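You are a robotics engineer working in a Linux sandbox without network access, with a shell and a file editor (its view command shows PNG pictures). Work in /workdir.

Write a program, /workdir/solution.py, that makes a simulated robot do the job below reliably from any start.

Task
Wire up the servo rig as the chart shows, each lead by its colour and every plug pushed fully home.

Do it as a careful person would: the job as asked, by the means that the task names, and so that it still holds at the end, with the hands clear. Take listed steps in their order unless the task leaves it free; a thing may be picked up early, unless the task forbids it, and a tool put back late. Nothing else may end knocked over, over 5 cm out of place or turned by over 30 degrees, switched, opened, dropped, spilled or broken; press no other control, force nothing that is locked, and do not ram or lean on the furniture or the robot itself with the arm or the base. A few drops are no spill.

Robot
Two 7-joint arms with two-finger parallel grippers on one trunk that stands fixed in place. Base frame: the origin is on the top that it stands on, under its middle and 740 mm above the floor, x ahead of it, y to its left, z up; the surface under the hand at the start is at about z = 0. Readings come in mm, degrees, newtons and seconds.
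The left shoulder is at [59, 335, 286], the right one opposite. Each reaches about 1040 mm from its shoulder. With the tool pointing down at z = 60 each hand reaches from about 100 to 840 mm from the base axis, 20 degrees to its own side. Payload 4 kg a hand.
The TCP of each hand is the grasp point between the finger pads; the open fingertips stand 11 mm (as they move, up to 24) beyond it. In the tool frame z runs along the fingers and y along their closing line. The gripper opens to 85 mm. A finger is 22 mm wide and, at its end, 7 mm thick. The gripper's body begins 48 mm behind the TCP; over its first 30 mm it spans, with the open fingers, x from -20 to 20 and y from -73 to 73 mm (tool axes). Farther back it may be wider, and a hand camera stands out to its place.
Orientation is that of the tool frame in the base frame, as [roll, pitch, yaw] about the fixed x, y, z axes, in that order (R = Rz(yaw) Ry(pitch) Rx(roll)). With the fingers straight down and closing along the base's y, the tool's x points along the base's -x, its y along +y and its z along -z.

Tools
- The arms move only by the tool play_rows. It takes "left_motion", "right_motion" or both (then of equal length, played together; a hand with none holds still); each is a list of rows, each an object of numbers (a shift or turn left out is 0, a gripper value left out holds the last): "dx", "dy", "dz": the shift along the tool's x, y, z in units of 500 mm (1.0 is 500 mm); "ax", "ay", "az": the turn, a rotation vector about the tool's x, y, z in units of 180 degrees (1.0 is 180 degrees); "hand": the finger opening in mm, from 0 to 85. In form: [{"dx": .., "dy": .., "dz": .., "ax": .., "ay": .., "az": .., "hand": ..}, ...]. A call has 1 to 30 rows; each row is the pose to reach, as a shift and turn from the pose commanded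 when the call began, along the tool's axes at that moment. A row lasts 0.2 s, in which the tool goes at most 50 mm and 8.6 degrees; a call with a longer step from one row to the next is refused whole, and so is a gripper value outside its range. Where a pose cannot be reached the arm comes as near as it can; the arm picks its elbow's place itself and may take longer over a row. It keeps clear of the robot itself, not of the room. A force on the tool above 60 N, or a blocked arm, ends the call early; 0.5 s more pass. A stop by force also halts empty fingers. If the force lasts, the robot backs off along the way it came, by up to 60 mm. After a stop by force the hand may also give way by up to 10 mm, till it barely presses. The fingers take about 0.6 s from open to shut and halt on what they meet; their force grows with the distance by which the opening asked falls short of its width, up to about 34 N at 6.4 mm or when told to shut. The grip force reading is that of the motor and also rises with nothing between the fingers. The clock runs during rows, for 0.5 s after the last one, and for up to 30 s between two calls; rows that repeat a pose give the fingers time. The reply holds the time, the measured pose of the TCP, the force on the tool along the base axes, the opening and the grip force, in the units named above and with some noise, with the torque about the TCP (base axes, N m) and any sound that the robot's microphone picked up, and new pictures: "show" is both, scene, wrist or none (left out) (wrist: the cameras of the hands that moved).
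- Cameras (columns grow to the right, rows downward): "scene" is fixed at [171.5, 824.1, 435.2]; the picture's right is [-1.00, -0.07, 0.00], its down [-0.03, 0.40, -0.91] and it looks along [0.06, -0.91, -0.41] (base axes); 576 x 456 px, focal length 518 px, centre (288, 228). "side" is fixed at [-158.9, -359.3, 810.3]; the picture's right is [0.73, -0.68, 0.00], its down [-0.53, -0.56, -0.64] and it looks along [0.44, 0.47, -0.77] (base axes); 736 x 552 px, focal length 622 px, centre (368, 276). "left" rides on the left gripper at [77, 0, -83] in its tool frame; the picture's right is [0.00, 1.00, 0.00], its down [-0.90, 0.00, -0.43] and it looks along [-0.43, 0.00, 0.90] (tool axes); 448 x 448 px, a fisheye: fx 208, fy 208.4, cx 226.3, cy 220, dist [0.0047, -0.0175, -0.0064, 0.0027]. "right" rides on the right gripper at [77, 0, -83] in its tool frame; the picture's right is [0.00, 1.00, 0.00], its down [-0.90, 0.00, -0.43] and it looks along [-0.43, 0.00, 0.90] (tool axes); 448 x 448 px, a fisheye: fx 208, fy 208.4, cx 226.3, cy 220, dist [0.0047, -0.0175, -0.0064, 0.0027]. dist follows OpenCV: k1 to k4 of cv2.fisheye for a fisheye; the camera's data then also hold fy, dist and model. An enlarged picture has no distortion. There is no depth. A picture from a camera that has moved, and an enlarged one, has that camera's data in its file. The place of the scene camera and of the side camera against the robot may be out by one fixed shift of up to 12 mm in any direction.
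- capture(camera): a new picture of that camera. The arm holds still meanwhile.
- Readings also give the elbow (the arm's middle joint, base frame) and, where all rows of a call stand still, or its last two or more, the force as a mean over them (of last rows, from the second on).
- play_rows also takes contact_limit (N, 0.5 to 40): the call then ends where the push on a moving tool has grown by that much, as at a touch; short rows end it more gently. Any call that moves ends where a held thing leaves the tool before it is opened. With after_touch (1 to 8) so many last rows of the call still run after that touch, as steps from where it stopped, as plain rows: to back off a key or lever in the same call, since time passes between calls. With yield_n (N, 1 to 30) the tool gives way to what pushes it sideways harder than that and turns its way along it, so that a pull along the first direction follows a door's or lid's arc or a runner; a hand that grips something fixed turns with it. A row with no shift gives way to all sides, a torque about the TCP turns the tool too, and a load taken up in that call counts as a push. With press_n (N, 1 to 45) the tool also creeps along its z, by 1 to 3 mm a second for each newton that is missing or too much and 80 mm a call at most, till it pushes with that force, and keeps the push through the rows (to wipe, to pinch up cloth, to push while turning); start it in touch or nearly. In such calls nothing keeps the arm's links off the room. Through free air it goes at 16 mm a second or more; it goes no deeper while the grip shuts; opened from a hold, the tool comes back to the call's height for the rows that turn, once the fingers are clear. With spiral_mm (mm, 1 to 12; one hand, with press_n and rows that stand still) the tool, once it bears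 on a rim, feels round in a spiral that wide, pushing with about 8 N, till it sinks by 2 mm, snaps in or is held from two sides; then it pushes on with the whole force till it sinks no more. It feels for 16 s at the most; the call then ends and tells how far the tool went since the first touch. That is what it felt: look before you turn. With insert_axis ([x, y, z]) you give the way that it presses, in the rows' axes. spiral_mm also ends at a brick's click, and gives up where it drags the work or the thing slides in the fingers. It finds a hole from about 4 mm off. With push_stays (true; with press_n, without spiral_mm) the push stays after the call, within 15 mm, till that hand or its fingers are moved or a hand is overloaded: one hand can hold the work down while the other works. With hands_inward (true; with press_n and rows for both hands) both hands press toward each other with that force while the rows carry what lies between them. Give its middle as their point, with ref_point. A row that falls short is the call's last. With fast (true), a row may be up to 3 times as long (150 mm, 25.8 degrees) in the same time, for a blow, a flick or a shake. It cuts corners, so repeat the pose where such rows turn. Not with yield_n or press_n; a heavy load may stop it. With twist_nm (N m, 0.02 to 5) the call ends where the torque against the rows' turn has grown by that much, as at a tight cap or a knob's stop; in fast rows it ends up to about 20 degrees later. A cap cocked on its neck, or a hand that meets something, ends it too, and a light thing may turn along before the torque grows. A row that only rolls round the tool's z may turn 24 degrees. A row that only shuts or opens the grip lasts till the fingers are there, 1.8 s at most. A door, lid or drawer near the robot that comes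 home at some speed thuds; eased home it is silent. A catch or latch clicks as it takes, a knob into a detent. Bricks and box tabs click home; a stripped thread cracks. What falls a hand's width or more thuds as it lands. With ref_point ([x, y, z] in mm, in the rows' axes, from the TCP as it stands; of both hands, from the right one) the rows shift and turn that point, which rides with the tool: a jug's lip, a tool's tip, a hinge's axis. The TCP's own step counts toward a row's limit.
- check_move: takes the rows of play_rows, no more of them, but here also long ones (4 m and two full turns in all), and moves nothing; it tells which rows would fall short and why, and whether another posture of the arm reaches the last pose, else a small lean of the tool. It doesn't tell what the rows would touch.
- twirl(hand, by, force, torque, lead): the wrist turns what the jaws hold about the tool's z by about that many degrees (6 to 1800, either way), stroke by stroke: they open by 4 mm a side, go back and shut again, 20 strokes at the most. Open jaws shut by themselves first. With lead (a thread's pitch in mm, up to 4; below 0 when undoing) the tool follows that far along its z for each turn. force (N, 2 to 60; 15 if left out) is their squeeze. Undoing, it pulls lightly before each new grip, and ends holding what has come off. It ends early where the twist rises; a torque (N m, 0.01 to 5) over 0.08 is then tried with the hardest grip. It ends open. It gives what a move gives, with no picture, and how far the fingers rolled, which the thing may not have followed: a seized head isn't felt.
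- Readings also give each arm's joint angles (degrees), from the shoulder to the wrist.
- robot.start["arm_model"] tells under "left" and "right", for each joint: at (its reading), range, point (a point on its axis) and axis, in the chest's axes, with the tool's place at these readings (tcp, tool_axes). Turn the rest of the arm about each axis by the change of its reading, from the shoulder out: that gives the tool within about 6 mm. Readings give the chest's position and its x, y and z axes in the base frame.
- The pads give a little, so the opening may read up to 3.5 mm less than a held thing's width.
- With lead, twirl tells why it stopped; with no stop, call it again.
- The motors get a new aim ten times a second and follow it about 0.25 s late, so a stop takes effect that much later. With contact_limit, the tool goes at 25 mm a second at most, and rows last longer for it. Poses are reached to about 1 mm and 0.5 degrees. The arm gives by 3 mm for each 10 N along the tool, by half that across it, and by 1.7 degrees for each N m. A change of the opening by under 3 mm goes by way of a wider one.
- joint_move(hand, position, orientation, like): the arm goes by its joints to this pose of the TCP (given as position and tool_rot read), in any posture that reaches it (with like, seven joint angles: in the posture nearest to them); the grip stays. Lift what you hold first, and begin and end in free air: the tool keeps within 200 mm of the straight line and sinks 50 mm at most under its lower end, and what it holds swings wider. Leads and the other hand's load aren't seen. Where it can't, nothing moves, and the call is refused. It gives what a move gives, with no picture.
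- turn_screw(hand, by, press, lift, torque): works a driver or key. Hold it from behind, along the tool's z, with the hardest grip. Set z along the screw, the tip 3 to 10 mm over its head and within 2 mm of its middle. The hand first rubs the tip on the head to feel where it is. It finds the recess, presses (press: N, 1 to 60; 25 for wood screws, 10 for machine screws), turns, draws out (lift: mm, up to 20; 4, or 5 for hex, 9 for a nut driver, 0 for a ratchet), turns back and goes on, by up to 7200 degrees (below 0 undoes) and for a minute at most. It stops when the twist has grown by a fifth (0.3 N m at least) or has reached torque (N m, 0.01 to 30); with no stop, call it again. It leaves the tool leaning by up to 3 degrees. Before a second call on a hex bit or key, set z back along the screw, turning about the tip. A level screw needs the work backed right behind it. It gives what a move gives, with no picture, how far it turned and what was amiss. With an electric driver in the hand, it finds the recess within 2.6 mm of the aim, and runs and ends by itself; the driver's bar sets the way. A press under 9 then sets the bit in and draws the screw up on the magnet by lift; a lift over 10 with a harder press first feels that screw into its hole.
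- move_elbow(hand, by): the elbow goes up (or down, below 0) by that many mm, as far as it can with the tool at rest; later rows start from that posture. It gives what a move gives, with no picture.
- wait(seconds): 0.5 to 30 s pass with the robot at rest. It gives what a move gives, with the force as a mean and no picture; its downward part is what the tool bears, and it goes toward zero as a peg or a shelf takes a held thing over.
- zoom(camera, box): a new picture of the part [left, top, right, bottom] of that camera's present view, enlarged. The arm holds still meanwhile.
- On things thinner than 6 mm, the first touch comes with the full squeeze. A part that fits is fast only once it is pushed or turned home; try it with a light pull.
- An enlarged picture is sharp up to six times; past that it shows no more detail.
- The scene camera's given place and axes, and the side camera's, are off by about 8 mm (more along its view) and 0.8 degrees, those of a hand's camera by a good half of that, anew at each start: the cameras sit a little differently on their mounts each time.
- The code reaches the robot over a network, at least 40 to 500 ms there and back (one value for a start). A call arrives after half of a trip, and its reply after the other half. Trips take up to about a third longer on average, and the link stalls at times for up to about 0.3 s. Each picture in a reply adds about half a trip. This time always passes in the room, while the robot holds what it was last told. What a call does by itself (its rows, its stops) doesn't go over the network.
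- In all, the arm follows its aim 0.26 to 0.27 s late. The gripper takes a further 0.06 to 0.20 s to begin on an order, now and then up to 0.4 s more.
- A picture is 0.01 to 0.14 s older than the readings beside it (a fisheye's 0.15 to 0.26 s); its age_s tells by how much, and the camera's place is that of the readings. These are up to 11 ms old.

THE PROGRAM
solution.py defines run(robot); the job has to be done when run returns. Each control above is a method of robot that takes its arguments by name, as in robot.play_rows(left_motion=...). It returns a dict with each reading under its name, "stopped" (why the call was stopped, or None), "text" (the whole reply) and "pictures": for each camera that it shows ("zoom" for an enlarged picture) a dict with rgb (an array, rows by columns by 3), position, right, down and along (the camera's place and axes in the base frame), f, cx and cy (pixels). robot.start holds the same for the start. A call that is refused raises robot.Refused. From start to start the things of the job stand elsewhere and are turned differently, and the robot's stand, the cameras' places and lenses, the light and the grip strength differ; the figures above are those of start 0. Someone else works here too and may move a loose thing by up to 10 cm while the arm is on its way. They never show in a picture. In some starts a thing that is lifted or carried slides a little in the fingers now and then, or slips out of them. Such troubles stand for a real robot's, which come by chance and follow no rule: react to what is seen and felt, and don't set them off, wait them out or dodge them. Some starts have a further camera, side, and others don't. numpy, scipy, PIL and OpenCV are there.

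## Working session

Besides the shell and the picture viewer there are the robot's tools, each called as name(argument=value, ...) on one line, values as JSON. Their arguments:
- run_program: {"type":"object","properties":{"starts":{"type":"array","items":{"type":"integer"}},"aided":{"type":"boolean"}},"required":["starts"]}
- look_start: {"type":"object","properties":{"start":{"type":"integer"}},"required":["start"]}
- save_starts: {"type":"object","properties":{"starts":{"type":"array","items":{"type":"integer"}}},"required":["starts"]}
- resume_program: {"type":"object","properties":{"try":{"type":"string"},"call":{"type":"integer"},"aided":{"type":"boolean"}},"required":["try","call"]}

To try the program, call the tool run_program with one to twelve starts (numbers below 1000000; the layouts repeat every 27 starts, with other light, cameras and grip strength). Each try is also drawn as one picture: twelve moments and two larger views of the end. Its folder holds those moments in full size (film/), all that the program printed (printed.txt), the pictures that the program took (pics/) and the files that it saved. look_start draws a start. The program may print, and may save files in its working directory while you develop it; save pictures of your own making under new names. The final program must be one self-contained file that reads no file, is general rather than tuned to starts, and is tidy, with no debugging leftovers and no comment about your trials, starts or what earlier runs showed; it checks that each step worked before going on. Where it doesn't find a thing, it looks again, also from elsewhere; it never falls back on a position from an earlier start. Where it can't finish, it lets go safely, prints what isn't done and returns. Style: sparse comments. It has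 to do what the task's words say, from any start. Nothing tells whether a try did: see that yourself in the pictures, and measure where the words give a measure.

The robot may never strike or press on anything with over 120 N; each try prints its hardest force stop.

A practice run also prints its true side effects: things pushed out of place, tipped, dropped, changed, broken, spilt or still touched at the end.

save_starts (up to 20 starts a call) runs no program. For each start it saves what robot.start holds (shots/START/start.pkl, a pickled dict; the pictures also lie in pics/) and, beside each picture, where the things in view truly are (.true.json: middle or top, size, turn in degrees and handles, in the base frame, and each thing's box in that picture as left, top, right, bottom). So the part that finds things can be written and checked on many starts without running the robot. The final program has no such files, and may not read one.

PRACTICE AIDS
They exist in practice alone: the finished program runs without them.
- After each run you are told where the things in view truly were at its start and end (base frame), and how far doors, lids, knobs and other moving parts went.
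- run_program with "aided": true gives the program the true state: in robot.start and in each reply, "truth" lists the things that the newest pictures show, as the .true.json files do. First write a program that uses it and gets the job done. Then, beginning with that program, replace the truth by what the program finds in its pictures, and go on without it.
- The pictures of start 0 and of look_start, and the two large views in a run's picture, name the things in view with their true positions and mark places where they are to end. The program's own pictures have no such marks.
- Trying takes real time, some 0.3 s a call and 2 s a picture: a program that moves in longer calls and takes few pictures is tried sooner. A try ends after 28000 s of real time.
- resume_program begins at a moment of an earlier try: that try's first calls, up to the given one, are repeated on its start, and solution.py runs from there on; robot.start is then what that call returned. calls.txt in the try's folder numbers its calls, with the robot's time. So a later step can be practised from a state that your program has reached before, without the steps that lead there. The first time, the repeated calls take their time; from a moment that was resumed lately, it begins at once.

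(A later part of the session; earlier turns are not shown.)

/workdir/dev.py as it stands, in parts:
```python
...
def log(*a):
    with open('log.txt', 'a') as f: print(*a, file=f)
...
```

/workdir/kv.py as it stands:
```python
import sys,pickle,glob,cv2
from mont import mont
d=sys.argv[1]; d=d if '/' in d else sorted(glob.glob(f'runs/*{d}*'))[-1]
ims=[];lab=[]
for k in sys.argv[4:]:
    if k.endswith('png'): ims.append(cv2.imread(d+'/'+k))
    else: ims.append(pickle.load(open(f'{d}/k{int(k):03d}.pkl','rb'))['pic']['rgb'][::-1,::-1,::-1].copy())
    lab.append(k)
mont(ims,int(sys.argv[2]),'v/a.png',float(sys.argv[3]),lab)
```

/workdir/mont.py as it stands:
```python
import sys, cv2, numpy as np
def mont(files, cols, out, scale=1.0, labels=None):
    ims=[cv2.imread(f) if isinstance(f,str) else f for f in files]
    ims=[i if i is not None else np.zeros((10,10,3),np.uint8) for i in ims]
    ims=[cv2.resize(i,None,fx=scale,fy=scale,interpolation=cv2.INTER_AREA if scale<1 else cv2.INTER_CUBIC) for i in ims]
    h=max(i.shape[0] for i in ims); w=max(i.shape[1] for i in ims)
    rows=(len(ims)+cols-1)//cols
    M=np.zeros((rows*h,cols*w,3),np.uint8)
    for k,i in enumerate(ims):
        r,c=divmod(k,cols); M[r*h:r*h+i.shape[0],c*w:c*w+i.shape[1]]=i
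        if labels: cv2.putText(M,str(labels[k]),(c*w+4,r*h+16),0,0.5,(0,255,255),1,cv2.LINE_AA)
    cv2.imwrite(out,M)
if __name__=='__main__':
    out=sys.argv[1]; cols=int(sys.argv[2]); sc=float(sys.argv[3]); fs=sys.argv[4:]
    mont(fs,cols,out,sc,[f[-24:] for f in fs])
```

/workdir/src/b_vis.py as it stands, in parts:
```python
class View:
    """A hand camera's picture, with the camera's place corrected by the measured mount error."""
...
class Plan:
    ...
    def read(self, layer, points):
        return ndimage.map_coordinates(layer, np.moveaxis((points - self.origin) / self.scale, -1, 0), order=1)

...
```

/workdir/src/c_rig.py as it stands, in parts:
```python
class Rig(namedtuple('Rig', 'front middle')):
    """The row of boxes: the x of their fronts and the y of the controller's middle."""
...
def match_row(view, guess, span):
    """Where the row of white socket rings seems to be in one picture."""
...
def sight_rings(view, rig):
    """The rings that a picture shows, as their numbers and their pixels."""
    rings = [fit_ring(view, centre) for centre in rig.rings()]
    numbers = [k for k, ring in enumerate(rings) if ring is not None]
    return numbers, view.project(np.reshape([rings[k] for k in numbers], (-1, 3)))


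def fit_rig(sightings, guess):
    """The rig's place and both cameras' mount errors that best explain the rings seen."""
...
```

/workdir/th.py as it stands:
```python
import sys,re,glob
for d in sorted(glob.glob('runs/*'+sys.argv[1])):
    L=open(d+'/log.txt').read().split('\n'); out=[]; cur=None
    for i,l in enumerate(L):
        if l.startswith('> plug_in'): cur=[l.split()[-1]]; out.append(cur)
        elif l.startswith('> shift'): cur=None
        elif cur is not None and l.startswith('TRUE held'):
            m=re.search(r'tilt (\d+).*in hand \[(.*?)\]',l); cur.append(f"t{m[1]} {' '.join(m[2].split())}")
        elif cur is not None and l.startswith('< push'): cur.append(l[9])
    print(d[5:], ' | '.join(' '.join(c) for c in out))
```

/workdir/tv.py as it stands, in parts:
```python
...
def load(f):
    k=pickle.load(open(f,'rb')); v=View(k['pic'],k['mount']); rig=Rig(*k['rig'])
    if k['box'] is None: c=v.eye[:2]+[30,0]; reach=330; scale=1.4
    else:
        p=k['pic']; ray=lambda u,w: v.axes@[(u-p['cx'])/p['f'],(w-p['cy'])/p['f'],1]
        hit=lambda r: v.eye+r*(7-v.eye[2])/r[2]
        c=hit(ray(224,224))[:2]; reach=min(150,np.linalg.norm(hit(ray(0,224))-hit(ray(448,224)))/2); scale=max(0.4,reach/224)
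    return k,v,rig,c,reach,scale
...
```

run_program(starts=[2704,2736,2755,2783,2814,2842,2875,2905,2933,2962,2990,3018], aided=true)

```text
start 2704: the program ran to its end; ended at 817 s after 417 calls; force stops 0; side effects: none; picture: runs/027_start2704/film.png
truly, at the start (base frame, mm): red lead middle [186.0, -169.0, 5.0]; red plug middle [169.0, -17.0, 7.0], turned 6.0 degrees; red plug middle [192.0, -27.0, 7.0], turned 0.0 degrees; yellow lead middle [276.0, 253.0, 3.0]; yellow plug middle [204.0, 120.0, 7.0], turned 160.0 degrees; yellow plug middle [245.0, 105.0, 7.0], turned 160.0 degrees; green lead middle [222.0, -158.0, 3.0]; green plug middle [285.0, 12.0, 7.0], turned -24.0 degrees; green plug middle [324.0, -9.0, 7.0], turned -28.0 degrees; blue lead middle [419.0, 315.0, 25.0]; blue plug middle [353.0, 188.0, 7.0], turned 162.0 degrees; blue plug middle [395.0, 175.0, 7.0], turned 162.0 degrees; wiring chart middle [625.0, -10.0, 161.0], turned -91.0 degrees; purple t-shirt middle [617.0, 550.0, 345.0]; light switch rocker middle [734.0, -450.0, 403.0], turned to 7.0 degrees (shut -7.0, open 7.0)
truly, at the end (base frame, mm): red lead middle [297.0, 198.0, 19.0]; red plug middle [431.0, 240.0, 31.0], turned -90.0 degrees; red plug middle [431.0, 130.0, 30.0], turned 90.0 degrees; yellow lead middle [297.0, -81.0, 12.0]; yellow plug middle [433.0, -160.0, 30.0], turned -90.0 degrees; yellow plug middle [433.0, 40.0, 30.0], turned -90.0 degrees; green lead middle [311.0, 179.0, 15.0]; green plug middle [433.0, 350.0, 30.0], turned 12.0 degrees; green plug middle [433.0, -5.0, 30.0], turned 90.0 degrees; blue lead middle [337.0, -171.0, 29.0]; blue plug middle [431.0, -274.0, 30.0], turned -91.0 degrees; blue plug middle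 [431.0, -50.0, 30.0], turned 90.0 degrees; purple t-shirt middle [617.0, 550.0, 345.0]
truly, parts that move: light switch rocker turns from -7 (shut) to 7 (open) degrees: 7 at the start, 7 to 7 on the way, 7 at the end
All eight plugs are home.

start 2736: the program ran to its end; ended at 606 s after 305 calls; force stops 0; side effects: none; picture: runs/027_start2736/film.png
truly, at the start (base frame, mm): red lead middle [200.0, -307.0, 5.0]; red plug middle [188.0, -166.0, 7.0], turned -8.0 degrees; red plug middle [235.0, -158.0, 7.0], turned -15.0 degrees; yellow lead middle [179.0, 70.0, 3.0]; yellow plug middle [175.0, -81.0, 7.0], turned -173.0 degrees; yellow plug middle [218.0, -76.0, 7.0], turned -173.0 degrees; green lead middle [230.0, -274.0, 3.0]; green plug middle [333.0, -137.0, 7.0], turned -58.0 degrees; green plug middle [354.0, -141.0, 7.0], turned -33.0 degrees; blue lead middle [384.0, 99.0, 3.0]; blue plug middle [314.0, -32.0, 7.0], turned 160.0 degrees; blue plug middle [355.0, -47.0, 7.0], turned 160.0 degrees; wiring chart middle [630.0, -124.0, 161.0], turned -88.0 degrees; purple t-shirt middle [618.0, 450.0, 345.0]; light switch rocker middle [734.0, -550.0, 403.0], turned to 7.0 degrees (shut -7.0, open 7.0)
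truly, at the end (base frame, mm): red lead middle [297.0, 97.0, 19.0]; red plug middle [431.0, 140.0, 30.0], turned -90.0 degrees; red plug middle [431.0, 30.0, 30.0], turned 90.0 degrees; yellow lead middle [294.0, -172.0, 10.0]; yellow plug middle [433.0, -260.0, 30.0], turned -90.0 degrees; yellow plug middle [433.0, -60.0, 30.0], turned -90.0 degrees; green lead middle [312.0, 92.0, 14.0]; green plug middle [433.0, 250.0, 30.0], turned -90.0 degrees; green plug middle [433.0, -105.0, 30.0], turned 90.0 degrees; blue lead middle [296.0, -270.0, 9.0]; blue plug middle [431.0, -375.0, 30.0], turned -90.0 degrees; blue plug middle [431.0, -150.0, 30.0], turned -90.0 degrees
truly, parts that move: light switch rocker turns from -7 (shut) to 7 (open) degrees: 7 at the start, 7 to 7 on the way, 7 at the end
All eight plugs are home.

start 2755: the program ran to its end; ended at 709 s after 374 calls; force stops 0; side effects: none; picture: runs/027_start2755/film.png
truly, at the start (base frame, mm): red lead middle [275.0, -161.0, 5.0]; red plug middle [172.0, -49.0, 7.0], turned 27.0 degrees; red plug middle [214.0, -29.0, 7.0], turned 38.0 degrees; yellow lead middle [275.0, 291.0, 5.0]; yellow plug middle [200.0, 157.0, 7.0], turned 155.0 degrees; yellow plug middle [244.0, 147.0, 7.0], turned 164.0 degrees; green lead middle [237.0, -142.0, 3.0]; green plug middle [283.0, 33.0, 7.0], turned -23.0 degrees; green plug middle [324.0, 15.0, 7.0], turned -16.0 degrees; blue lead middle [308.0, 300.0, 4.0]; blue plug middle [299.0, 155.0, 7.0], turned -178.0 degrees; blue plug middle [344.0, 152.0, 7.0], turned -174.0 degrees; wiring chart middle [638.0, 43.0, 161.0], turned -89.0 degrees; purple t-shirt middle [618.0, 550.0, 345.0]
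truly, at the end (base frame, mm): red lead middle [297.0, 200.0, 17.0]; red plug middle [431.0, 240.0, 30.0], turned -90.0 degrees; red plug middle [431.0, 130.0, 30.0], turned 90.0 degrees; yellow lead middle [297.0, -84.0, 10.0]; yellow plug middle [433.0, -160.0, 30.0], turned -90.0 degrees; yellow plug middle [433.0, 40.0, 30.0], turned -89.0 degrees; green lead middle [300.0, 181.0, 25.0]; green plug middle [433.0, -5.0, 30.0], turned 137.0 degrees; green plug middle [433.0, 350.0, 30.0], turned -90.0 degrees; blue lead middle [302.0, -136.0, 10.0]; blue plug middle [431.0, -275.0, 30.0], turned -91.0 degrees; blue plug middle [431.0, -50.0, 30.0], turned -90.0 degrees; purple t-shirt middle [618.0, 550.0, 345.0]
All eight plugs are home.

start 2783: the program ran to its end; ended at 696 s after 330 calls; force stops 0; side effects: none; picture: runs/027_start2783/film.png
truly, at the start (base frame, mm): red lead middle [126.0, -111.0, 3.0]; red plug middle [188.0, 24.0, 7.0], turned -33.0 degrees; red plug middle [225.0, 0.0, 7.0], turned -33.0 degrees; yellow lead middle [287.0, 282.0, 3.0]; yellow plug middle [235.0, 140.0, 7.0], turned 168.0 degrees; yellow plug middle [278.0, 131.0, 7.0], turned 168.0 degrees; green lead middle [344.0, -280.0, 3.0]; green plug middle [339.0, -100.0, 7.0], turned -5.0 degrees; green plug middle [383.0, -104.0, 7.0], turned -5.0 degrees; blue lead middle [366.0, 208.0, 3.0]; blue plug middle [362.0, 59.0, 7.0], turned -173.0 degrees; blue plug middle [405.0, 64.0, 7.0], turned -173.0 degrees; wiring chart middle [632.0, 16.0, 161.0], turned -91.0 degrees; purple t-shirt middle [618.0, 550.0, 345.0]
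truly, at the end (base frame, mm): red lead middle [297.0, 199.0, 17.0]; red plug middle [431.0, 240.0, 30.0], turned -90.0 degrees; red plug middle [431.0, 130.0, 29.0], turned 90.0 degrees; yellow lead middle [295.0, -63.0, 10.0]; yellow plug middle [433.0, -160.0, 30.0], turned -90.0 degrees; yellow plug middle [433.0, 40.0, 30.0], turned -90.0 degrees; green lead middle [307.0, 178.0, 11.0]; green plug middle [433.0, 350.0, 30.0], turned -90.0 degrees; green plug middle [433.0, -5.0, 30.0], turned 90.0 degrees; blue lead middle [296.0, -170.0, 10.0]; blue plug middle [430.0, -275.0, 31.0], turned -91.0 degrees; blue plug middle [431.0, -50.0, 30.0], turned -90.0 degrees; purple t-shirt middle [618.0, 550.0, 345.0]
All eight plugs are home.

start 2814: the program ran to its end; ended at 584 s after 292 calls; force stops 0; side effects: none; picture: runs/027_start2814/film.png
truly, at the start (base frame, mm): red lead middle [249.0, -166.0, 3.0]; red plug middle [207.0, -23.0, 7.0], turned 8.0 degrees; red plug middle [251.0, -17.0, 7.0], turned 8.0 degrees; yellow lead middle [193.0, 277.0, 3.0]; yellow plug middle [227.0, 130.0, 7.0], turned -158.0 degrees; yellow plug middle [268.0, 146.0, 7.0], turned -158.0 degrees; green lead middle [377.0, -228.0, 3.0]; green plug middle [373.0, -63.0, 7.0], turned 18.0 degrees; green plug middle [415.0, -49.0, 7.0], turned 18.0 degrees; blue lead middle [390.0, 333.0, 3.0]; blue plug middle [359.0, 195.0, 7.0], turned 162.0 degrees; blue plug middle [401.0, 182.0, 7.0], turned 162.0 degrees; wiring chart middle [633.0, 56.0, 161.0], turned -92.0 degrees; purple t-shirt middle [617.0, 550.0, 345.0]
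truly, at the end (base frame, mm): red lead middle [298.0, 200.0, 19.0]; red plug middle [431.0, 240.0, 30.0], turned -90.0 degrees; red plug middle [431.0, 130.0, 29.0], turned 90.0 degrees; yellow lead middle [294.0, -72.0, 10.0]; yellow plug middle [434.0, -160.0, 30.0], turned -90.0 degrees; yellow plug middle [433.0, 40.0, 30.0], turned -90.0 degrees; green lead middle [309.0, 184.0, 10.0]; green plug middle [433.0, 350.0, 30.0], turned -90.0 degrees; green plug middle [433.0, -5.0, 30.0], turned 90.0 degrees; blue lead middle [299.0, -181.0, 9.0]; blue plug middle [431.0, -275.0, 30.0], turned -90.0 degrees; blue plug middle [431.0, -50.0, 30.0], turned -90.0 degrees; purple t-shirt middle [617.0, 550.0, 345.0]
All eight plugs are home.

start 2842: the program ran to its end; ended at 620 s after 336 calls; force stops 0; side effects: none; picture: runs/027_start2842/film.png
truly, at the start (base frame, mm): red lead middle [269.0, -157.0, 3.0]; red plug middle [209.0, -21.0, 7.0], turned 15.0 degrees; red plug middle [251.0, -10.0, 7.0], turned 15.0 degrees; yellow lead middle [313.0, 251.0, 3.0]; yellow plug middle [230.0, 125.0, 7.0], turned 161.0 degrees; yellow plug middle [270.0, 107.0, 7.0], turned 159.0 degrees; green lead middle [360.0, -162.0, 3.0]; green plug middle [342.0, 18.0, 7.0], turned -1.0 degrees; green plug middle [386.0, 17.0, 7.0], turned -1.0 degrees; blue lead middle [331.0, 243.0, 5.0]; blue plug middle [336.0, 100.0, 7.0], turned -163.0 degrees; blue plug middle [383.0, 99.0, 7.0], turned -167.0 degrees; wiring chart middle [642.0, 40.0, 161.0], turned -90.0 degrees; purple t-shirt middle [617.0, 550.0, 345.0]
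truly, at the end (base frame, mm): red lead middle [296.0, 198.0, 18.0]; red plug middle [431.0, 240.0, 30.0], turned -90.0 degrees; red plug middle [431.0, 130.0, 29.0], turned 90.0 degrees; yellow lead middle [294.0, -69.0, 11.0]; yellow plug middle [433.0, -160.0, 30.0], turned -90.0 degrees; yellow plug middle [433.0, 40.0, 30.0], turned -90.0 degrees; green lead middle [308.0, 178.0, 14.0]; green plug middle [433.0, 350.0, 30.0], turned 44.0 degrees; green plug middle [433.0, -5.0, 30.0], turned 90.0 degrees; blue lead middle [296.0, -169.0, 10.0]; blue plug middle [431.0, -275.0, 30.0], turned -90.0 degrees; blue plug middle [431.0, -50.0, 30.0], turned -90.0 degrees
truly, parts that move: light switch rocker turns from -7 (shut) to 7 (open) degrees: 7 at the start, 7 to 7 on the way, 7 at the end
All eight plugs are home.

start 2875: the program ran to its end; ended at 573 s after 303 calls; force stops 0; side effects: none; picture: runs/027_start2875/film.png
truly, at the start (base frame, mm): red lead middle [217.0, -225.0, 4.0]; red plug middle [207.0, -74.0, 7.0], turned -2.0 degrees; red plug middle [249.0, -84.0, 7.0], turned -10.0 degrees; yellow lead middle [279.0, 300.0, 3.0]; yellow plug middle [232.0, 157.0, 7.0], turned 170.0 degrees; yellow plug middle [275.0, 149.0, 7.0], turned 170.0 degrees; green lead middle [275.0, -261.0, 3.0]; green plug middle [299.0, -83.0, 7.0], turned -13.0 degrees; green plug middle [342.0, -92.0, 7.0], turned -14.0 degrees; blue lead middle [324.0, 230.0, 3.0]; blue plug middle [282.0, 84.0, 7.0], turned -172.0 degrees; blue plug middle [326.0, 90.0, 7.0], turned -172.0 degrees; purple t-shirt middle [618.0, 550.0, 345.0]; wiring chart middle [629.0, 28.0, 161.0], turned -89.0 degrees; light switch rocker middle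 [734.0, -450.0, 403.0], turned to 7.0 degrees (shut -7.0, open 7.0)
truly, at the end (base frame, mm): red lead middle [296.0, 200.0, 16.0]; red plug middle [431.0, 240.0, 31.0], turned -89.0 degrees; red plug middle [431.0, 130.0, 29.0], turned 90.0 degrees; yellow lead middle [295.0, -70.0, 9.0]; yellow plug middle [433.0, -160.0, 30.0], turned -90.0 degrees; yellow plug middle [433.0, 40.0, 30.0], turned -90.0 degrees; green lead middle [396.0, 221.0, 35.0]; green plug middle [433.0, 350.0, 30.0], turned -166.0 degrees; green plug middle [433.0, -5.0, 30.0], turned -90.0 degrees; blue lead middle [296.0, -153.0, 9.0]; blue plug middle [431.0, -275.0, 30.0], turned -90.0 degrees; blue plug middle [431.0, -50.0, 30.0], turned -90.0 degrees; purple t-shirt middle [618.0, 550.0, 345.0]
truly, parts that move: light switch rocker turns from -7 (shut) to 7 (open) degrees: 7 at the start, 7 to 7 on the way, 7 at the end
All eight plugs are home.

start 2905: the program ran to its end; ended at 613 s after 334 calls; force stops 0; side effects: none; picture: runs/027_start2905/film.png
truly, at the start (base frame, mm): red lead middle [259.0, -125.0, 3.0]; red plug middle [210.0, 16.0, 7.0], turned 12.0 degrees; red plug middle [250.0, 17.0, 7.0], turned -6.0 degrees; yellow lead middle [235.0, 301.0, 3.0]; yellow plug middle [239.0, 150.0, 7.0], turned -170.0 degrees; yellow plug middle [282.0, 158.0, 7.0], turned -170.0 degrees; green lead middle [289.0, -216.0, 3.0]; green plug middle [334.0, -47.0, 7.0], turned -24.0 degrees; green plug middle [377.0, -54.0, 7.0], turned -19.0 degrees; blue lead middle [410.0, 285.0, 3.0]; blue plug middle [359.0, 157.0, 7.0], turned 149.0 degrees; blue plug middle [397.0, 134.0, 7.0], turned 149.0 degrees; wiring chart middle [634.0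, 97.0, 161.0], turned -92.0 degrees; purple t-shirt middle [618.0, 550.0, 345.0]
truly, at the end (base frame, mm): red lead middle [297.0, 197.0, 19.0]; red plug middle [431.0, 240.0, 30.0], turned -90.0 degrees; red plug middle [431.0, 130.0, 30.0], turned 90.0 degrees; yellow lead middle [294.0, -73.0, 11.0]; yellow plug middle [433.0, -160.0, 30.0], turned -90.0 degrees; yellow plug middle [434.0, 40.0, 30.0], turned -90.0 degrees; green lead middle [311.0, 178.0, 14.0]; green plug middle [433.0, 350.0, 30.0], turned 19.0 degrees; green plug middle [433.0, -5.0, 30.0], turned 90.0 degrees; blue lead middle [299.0, -182.0, 9.0]; blue plug middle [431.0, -275.0, 30.0], turned -90.0 degrees; blue plug middle [431.0, -50.0, 30.0], turned -90.0 degrees; purple t-shirt middle [618.0, 550.0, 345.0]
All eight plugs are home.

start 2933: the program ran to its end; ended at 754 s after 377 calls; force stops 0; side effects: none; picture: runs/027_start2933/film.png
truly, at the start (base frame, mm): red lead middle [254.0, -180.0, 3.0]; red plug middle [175.0, -54.0, 7.0], turned 23.0 degrees; red plug middle [216.0, -37.0, 7.0], turned 23.0 degrees; yellow lead middle [190.0, 212.0, 3.0]; yellow plug middle [189.0, 61.0, 7.0], turned -172.0 degrees; yellow plug middle [232.0, 67.0, 7.0], turned -172.0 degrees; green lead middle [364.0, -170.0, 3.0]; green plug middle [291.0, -5.0, 7.0], turned 17.0 degrees; green plug middle [333.0, 8.0, 7.0], turned 17.0 degrees; blue lead middle [306.0, 276.0, 3.0]; blue plug middle [365.0, 140.0, 7.0], turned -148.0 degrees; blue plug middle [402.0, 163.0, 7.0], turned -148.0 degrees; wiring chart middle [634.0, 97.0, 161.0], turned -92.0 degrees; purple t-shirt middle [617.0, 550.0, 345.0]; light switch rocker middle [734.0, -450.0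, 403.0], turned to 7.0 degrees (shut -7.0, open 7.0)
truly, at the end (base frame, mm): red lead middle [297.0, 196.0, 19.0]; red plug middle [431.0, 240.0, 30.0], turned -90.0 degrees; red plug middle [431.0, 130.0, 30.0], turned 90.0 degrees; yellow lead middle [294.0, -71.0, 10.0]; yellow plug middle [434.0, -160.0, 30.0], turned -90.0 degrees; yellow plug middle [433.0, 40.0, 30.0], turned -90.0 degrees; green lead middle [309.0, 179.0, 14.0]; green plug middle [433.0, 350.0, 30.0], turned 50.0 degrees; green plug middle [433.0, -5.0, 30.0], turned 90.0 degrees; blue lead middle [296.0, -171.0, 9.0]; blue plug middle [431.0, -275.0, 30.0], turned -90.0 degrees; blue plug middle [431.0, -50.0, 30.0], turned -90.0 degrees
truly, parts that move: light switch rocker turns from -7 (shut) to 7 (open) degrees: 7 at the start, 7 to 7 on the way, 7 at the end
All eight plugs are home.

start 2962: the program ran to its end; ended at 560 s after 298 calls; force stops 0; side effects: none; picture: runs/027_start2962/film.png
truly, at the start (base frame, mm): red lead middle [233.0, -113.0, 4.0]; red plug middle [162.0, 18.0, 7.0], turned 19.0 degrees; red plug middle [204.0, 32.0, 7.0], turned 19.0 degrees; yellow lead middle [273.0, 372.0, 4.0]; yellow plug middle [248.0, 224.0, 7.0], turned 178.0 degrees; yellow plug middle [291.0, 221.0, 7.0], turned -178.0 degrees; green lead middle [283.0, -210.0, 3.0]; green plug middle [361.0, -51.0, 7.0], turned -30.0 degrees; green plug middle [400.0, -69.0, 7.0], turned -34.0 degrees; blue lead middle [336.0, 233.0, 3.0]; blue plug middle [364.0, 87.0, 7.0], turned -161.0 degrees; blue plug middle [405.0, 102.0, 7.0], turned -161.0 degrees; wiring chart middle [642.0, 40.0, 161.0], turned -90.0 degrees; purple t-shirt middle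 [618.0, 550.0, 345.0]
truly, at the end (base frame, mm): red lead middle [297.0, 199.0, 18.0]; red plug middle [431.0, 240.0, 30.0], turned -90.0 degrees; red plug middle [431.0, 130.0, 30.0], turned 90.0 degrees; yellow lead middle [298.0, -85.0, 10.0]; yellow plug middle [433.0, -160.0, 30.0], turned -90.0 degrees; yellow plug middle [433.0, 40.0, 30.0], turned -90.0 degrees; green lead middle [309.0, 179.0, 11.0]; green plug middle [433.0, 350.0, 30.0], turned -90.0 degrees; green plug middle [433.0, -5.0, 30.0], turned 90.0 degrees; blue lead middle [302.0, -135.0, 11.0]; blue plug middle [431.0, -275.0, 30.0], turned -90.0 degrees; blue plug middle [431.0, -50.0, 30.0], turned -90.0 degrees; purple t-shirt middle [618.0, 550.0, 345.0]
All eight plugs are home.

start 2990: the program ran to its end; ended at 715 s after 334 calls; force stops 0; side effects: none; picture: runs/027_start2990/film.png
truly, at the start (base frame, mm): red lead middle [204.0, -246.0, 3.0]; red plug middle [250.0, -105.0, 7.0], turned -27.0 degrees; red plug middle [289.0, -125.0, 7.0], turned -27.0 degrees; yellow lead middle [302.0, 319.0, 4.0]; yellow plug middle [216.0, 185.0, 7.0], turned 153.0 degrees; yellow plug middle [271.0, 179.0, 7.0], turned 150.0 degrees; green lead middle [370.0, -177.0, 3.0]; green plug middle [348.0, 2.0, 7.0], turned 0.0 degrees; green plug middle [392.0, 2.0, 7.0], turned 0.0 degrees; blue lead middle [352.0, 266.0, 3.0]; blue plug middle [364.0, 118.0, 7.0], turned -169.0 degrees; blue plug middle [406.0, 128.0, 7.0], turned -168.0 degrees; wiring chart middle [641.0, -26.0, 161.0], turned -90.0 degrees; purple t-shirt middle [617.0, 550.0, 345.0]
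truly, at the end (base frame, mm): red lead middle [297.0, 197.0, 19.0]; red plug middle [431.0, 240.0, 30.0], turned -90.0 degrees; red plug middle [431.0, 130.0, 30.0], turned 90.0 degrees; yellow lead middle [297.0, -82.0, 10.0]; yellow plug middle [434.0, -160.0, 30.0], turned -90.0 degrees; yellow plug middle [433.0, 40.0, 30.0], turned -90.0 degrees; green lead middle [311.0, 178.0, 14.0]; green plug middle [433.0, 350.0, 30.0], turned 53.0 degrees; green plug middle [433.0, -5.0, 30.0], turned 90.0 degrees; blue lead middle [302.0, -135.0, 10.0]; blue plug middle [431.0, -275.0, 30.0], turned -90.0 degrees; blue plug middle [431.0, -50.0, 30.0], turned -90.0 degrees
All eight plugs are home.

start 3018: the program ran to its end; ended at 551 s after 293 calls; force stops 0; side effects: none; picture: runs/027_start3018/film.png
truly, at the start (base frame, mm): red lead middle [215.0, -208.0, 3.0]; red plug middle [163.0, -68.0, 7.0], turned 12.0 degrees; red plug middle [206.0, -59.0, 7.0], turned 12.0 degrees; yellow lead middle [186.0, 198.0, 3.0]; yellow plug middle [186.0, 47.0, 7.0], turned -172.0 degrees; yellow plug middle [229.0, 53.0, 7.0], turned -172.0 degrees; green lead middle [338.0, -338.0, 3.0]; green plug middle [305.0, -160.0, 7.0], turned 4.0 degrees; green plug middle [349.0, -157.0, 7.0], turned 4.0 degrees; blue lead middle [301.0, 206.0, 3.0]; blue plug middle [290.0, 58.0, 7.0], turned -175.0 degrees; blue plug middle [334.0, 61.0, 7.0], turned -175.0 degrees; wiring chart middle [587.0, -16.0, 161.0], turned -89.0 degrees; purple t-shirt middle [567.0, 500.0, 345.0]
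truly, at the end (base frame, mm): red lead middle [247.0, 149.0, 18.0]; red plug middle [381.0, 190.0, 30.0], turned -90.0 degrees; red plug middle [381.0, 80.0, 29.0], turned 90.0 degrees; yellow lead middle [244.0, -121.0, 10.0]; yellow plug middle [383.0, -210.0, 30.0], turned -90.0 degrees; yellow plug middle [383.0, -10.0, 30.0], turned -90.0 degrees; green lead middle [257.0, 129.0, 11.0]; green plug middle [383.0, 300.0, 30.0], turned -90.0 degrees; green plug middle [383.0, -55.0, 30.0], turned 90.0 degrees; blue lead middle [246.0, -217.0, 9.0]; blue plug middle [381.0, -325.0, 30.0], turned -90.0 degrees; blue plug middle [381.0, -100.0, 30.0], turned -90.0 degrees; purple t-shirt middle [567.0, 500.0, 345.0]
All eight plugs are home.
```

```bash
cd /workdir; cat > lg.sh <<'E'
#!/bin/bash
# lg.sh run-pattern : troubles of a run
for d in $(ls -d /workdir/runs/*$1); do echo -n "$(basename $d): "; grep "^!!\|^> shift\|^> plug_in\|REFUSED\|HEARD\|^< push = False\|^> nudge\|^> roll\|STOP.*held from two\|STOP.*60 N" $d/log.txt | sed 's/.*held from two.*/spiral/' | grep -v "HEARD snap \(STOP\|$\)" | sed 's/ \[[^]]*\] F .*HEARD/ HEARD/; s/ STOP.*//; s/\[\[.*//; s/^> plug_in [a-z]* /+/; s/^> shift /~/;s/TROUBLE in //' | cut -c1-100 | awk '/^[+~]/{h=$0;next}{printf "%s %s | ", h, $0; h=""}'; echo; done
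E
./lg.sh '027_*'; python th.py '027_*' | sed 's/[A-Z]* t\(89\|90\|91\)[^|]*T *|\?//g' | tr -s ' '; grep -h standout runs/027*/log.txt | awk '{print $NF}' | sort -n | uniq -c | tr '\n' ' '
```

```text
027_start2704: ~red  > nudge red [169.  -17.4] 94.96 [-29.9  -2.6] |  !! nudge there was no room to grip the red plug | +JOYSTICK > nudge yellow [ 379.8 -156.9] -8.40 [ -4.4 -29.7] |  !! nudge there was no room to grip the yellow plug | +JOYSTICK > nudge yellow [ 374.5 -169.3] -14.67 [ -7.6 -29. ] |  !! nudge there was no room to grip the yellow plug | +DATA > roll_over blue |  !! roll_over the blue plug lay on its edge | +DATA > roll_over blue |  !! roll_over the blue plug lay on its edge | +SERVO spiral |  < push = False |  !! plug_in the green plug did not go into SERVO | +MOTOR spiral | +POWER spiral | 
027_start2736: +JOYSTICK spiral | 
027_start2755: ~blue  > nudge blue [297. 147.] -70.72 [-28.3  -9.9] |  !! nudge there was no room to grip the blue plug | +STICK spiral | +MOTOR spiral |  < push = False |  !! plug_in the green plug did not go into MOTOR | +MOTOR spiral |  < push = False |  !! plug_in the green plug did not go into MOTOR | +MOTOR !! grasp the fingers closed on 19 mm and not on the green plug | 
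027_start2783:  !! calibrate the left camera saw too few sockets |    #25 REFUSED play_rows was refused: 85.4 is not a number from 0 to 85 | +COMPUTER spiral | +JOYSTICK > nudge yellow [ 377.8 -159. ] -12.72 [ -6.6 -29.3] |  !! nudge there was no room to grip the yellow plug | 
027_start2814: 
027_start2842: +JOYSTICK spiral | +SERVO spiral |  < push = False |  !! plug_in the green plug did not go into SERVO | +MOTOR spiral | 
027_start2875: +JOYSTICK spiral | 
027_start2905: +JOYSTICK spiral | +SERVO spiral |  < push = False |  !! plug_in the green plug did not go into SERVO | 
027_start2933:  !! calibrate the right camera saw too few sockets |    #25 REFUSED play_rows was refused: 85.1 is not a number from 0 to 85 | +COMPUTER spiral |  < push = False |  !! plug_in the blue plug did not go into COMPUTER | +SERVO spiral |  < push = False |  !! plug_in the green plug did not go into SERVO | 
027_start2962: +MOTOR spiral | 
027_start2990: +SERVO spiral |  < push = False |  !! plug_in the green plug did not go into SERVO | 
027_start3018: 
027_start2704 COMPUTER t88 -0.2 0.4 17. T | JOYSTICK | JOYSTICK | DATA | DATA | SERVO t79 -2.4 0.5 15.1 F | POWER t86 -1.4 -1.1 15.6 T | 
027_start2736 JOYSTICK t86 -3.3 0.3 16.4 T | POWER t88 -3.9 -0.4 16.8 T | 
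027_start2755 MOTOR t85 -2.7 0.4 16.3 F | MOTOR t76 -3.6 0. 14.3 F | MOTOR | 
027_start2783 JOYSTICK | JOYSTICK t88 -0.9 -0.1 17.3 T | 
027_start2814 SERVO t87 -1.9 0. 17.4 T | 
027_start2842 JOYSTICK t88 -2.9 0.2 17.1 T | SERVO t85 -1.9 -0.6 15.8 F | 
027_start2875 JOYSTICK t86 -2.8 -0.2 16.8 T | 
027_start2905 JOYSTICK t88 -2.8 -0.4 17.3 T | SERVO t82 -1.8 0.1 14.9 F | 
027_start2933 COMPUTER t78 -1.6 0.2 14.9 F | SERVO t84 -3.6 -0.1 16. F | 
027_start2962 STICK t92 -2.9 0.3 17.7 T | 
027_start2990 SERVO t85 -4.1 0.3 16. F | 
027_start3018 SERVO t87 -2.5 0.4 16. T | 
      1 -2.50       3 -1.50       4 -1.25      10 -1.00       4 -0.75      11 -0.50      17 -0.25      10 0.00      22 0.25       9 0.50       3 0.75       1 1.00       1 1.50 
```

```bash
cd /workdir && for s in 2704 2783; do grep -B8 "^> nudge yellow" runs/027_start$s/log.txt | grep "zoom\|room\|STOP" | sed 's/ r\[.* y\[\(.*\) y\[/ y[\1 y[/; s/ g\[.*//' | cut -c1-140; done; grep -B8 "^> nudge blue" runs/027_start2755/log.txt | grep "zoom\|room\|STOP" | cut -c1-60; python - <<'E'
import cv2,pickle,glob,re
from mont import mont
ims=[cv2.imread('runs/027_start2875/film.png')[600:,:640]]
def last(r,pat):
    L=open(f'runs/027_start{r}/log.txt').read().split(pat)[0]; n=re.findall(r'\[k(\d+)\]',L)[-1]
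    return pickle.load(open(f'runs/027_start{r}/k{n}.pkl','rb'))['pic']['rgb'][::-1,::-1,::-1].copy()
ims+=[last(2875,'> carry [392.'),last(2704,'> nudge yellow'),last(2783,'> nudge yellow'),last(2755,'> nudge blue'),last(2755,'closed on 19')]
mont([cv2.resize(i,(420,420)) for i in ims],3,'v/a.png',1,['']*6)
E
```

```text
  #153 [k037] right zoom [164, 135, 288, 259]  y[380, -157, 11]/-9,68 y[370, 21, 7]/7,90
< room yellow P(379.8,-156.9/-8 0.97) 4 = [ 5.  21.5]
< room yellow P(379.8,-156.9/-8 0.97) 10 = [ 5.  21.5]
< room yellow P(379.8,-156.9/-8 0.97) 17 = [ 5.  21.5]
  #166 [k041] right zoom [160, 137, 282, 259]  y[375, -170, 10]/-14,72 y[370, 21, 7]/7,90
< room yellow P(374.5,-169.3/-15 0.99) 4 = [14.5 21.5]
  #168 361s r 5 [ 369.6 -170.6   35.8] [-180.    0.  165.] F [ 0. -0.  1.] o 24.8 0.0 J [ 29  33   2 125  -3  22 141]  STOP stopped in row 5
  #163 [k040] right zoom [164, 128, 290, 254]  y[379, -158, 11]/-13,68 y[403, 3, 7]/8,90
< room yellow P(377.8,-159.0/-13 0.97) 4 = [ 6.  21.5]
< room yellow P(377.8,-159.0/-13 0.97) 10 = [ 6.  21.5]
< room yellow P(377.8,-159.0/-13 0.97) 17 = [ 6.5 21.5]
  #123 [k033] right zoom [162, 137, 286, 261]  r[7, 900, 11]
< room blue P(297.0,147.0/-71 0.84) 4 = [ 5.  21.5]
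< room blue P(297.0,147.0/-71 0.84) 10 = [ 5.  21.5]
< room blue P(297.0,147.0/-71 0.84) 17 = [ 5.  21.5]
```

View /workdir/v/a.png

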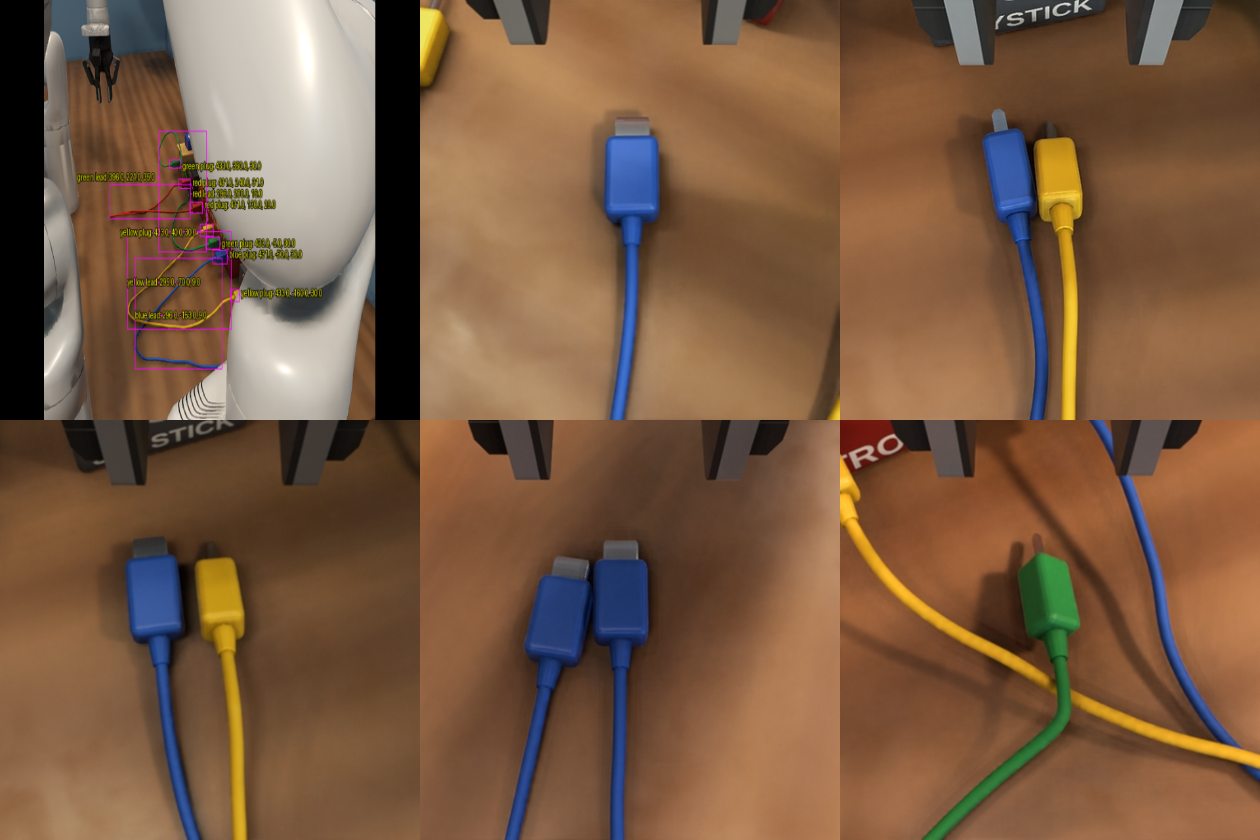

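```bash
cd /workdir && cat > tc.py <<'E'
exec(open('/workdir/tv.py').read())
for d in sorted(glob.glob('runs/027_*')):
    K=[pickle.load(open(f'{d}/k{n:03d}.pkl','rb')) for n in range(1,10)]
    guess=match_row(View(K[0]['pic']),Rig(430,0),150); S=[]
    for k in K[1:]:
        v=View(k['pic']); S.append((k['arm'],k['pic'],*sight_rings(v,match_row(v,guess,18))))
    try: r=fit_rig(S,guess)[0]
    except Trouble as t: r=t
    print(d[9:],np.array(guess),[''.join(map(str,s[2])) for s in S],r)
E
python tc.py; python kv.py 027_start2933 4 0.7 2 3 4 5
```

```text
start2704 [445.  36.] ['3457', '23456', '23567', '34', '14', '123456', '123567', '23457'] Rig(front=np.float64(445.51494924578924), middle=np.float64(40.06685452201952))
start2736 [442. -60.] ['2347', '23456', '123567', '356', '347', '23456', '23567', '12346'] Rig(front=np.float64(444.7057874009214), middle=np.float64(-60.45659681742133))
start2755 [442.  36.] ['13457', '23456', '12356', '134567', '1456', '23456', '123567', '23467'] Rig(front=np.float64(444.3321371816047), middle=np.float64(39.76274787767514))
start2783 [436.  39.] ['47', '23456', '12356', '13457', '456', '23456', '2356', '23456'] the left camera saw too few sockets
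start2814 [445.  39.] ['347', '23456', '123567', '1234567', '5', '3456', '2356', '23467'] Rig(front=np.float64(444.331197676208), middle=np.float64(40.12768994802214))
start2842 [451.  48.] ['47', '23457', '123567', '12456', '1345', '123456', '123567', '1234567'] Rig(front=np.float64(445.0031011946004), middle=np.float64(39.68398500692319))
start2875 [448.  45.] ['37', '23456', '123567', '13457', '1345', '23456', '123567', '1234567'] Rig(front=np.float64(445.08116189210625), middle=np.float64(39.55277272049982))
start2905 [451.  39.] ['345', '234567', '23567', '12347', '15', '23456', '123567', '1234567'] Rig(front=np.float64(444.4109383347215), middle=np.float64(40.09828503755202))
start2933 [454.  48.] ['', '2345', '2356', '35', '135', '23456', '12356', '1356'] the right camera saw too few sockets
start2962 [439.  39.] ['247', '23456', '123567', '12358', '146', '23456', '123567', '1234567'] Rig(front=np.float64(444.95289880776636), middle=np.float64(39.88301322670771))
start2990 [451.  42.] ['237', '234567', '123567', '123456', '45', '23456', '123567', '23456'] Rig(front=np.float64(444.92440521765184), middle=np.float64(40.137367388293235))
start3018 [394.  -6.] ['2347', '23457', '123567', '1347', '134', '123456', '123567', '234567'] Rig(front=np.float64(394.7595858910964), middle=np.float64(-9.858915792832027))
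```

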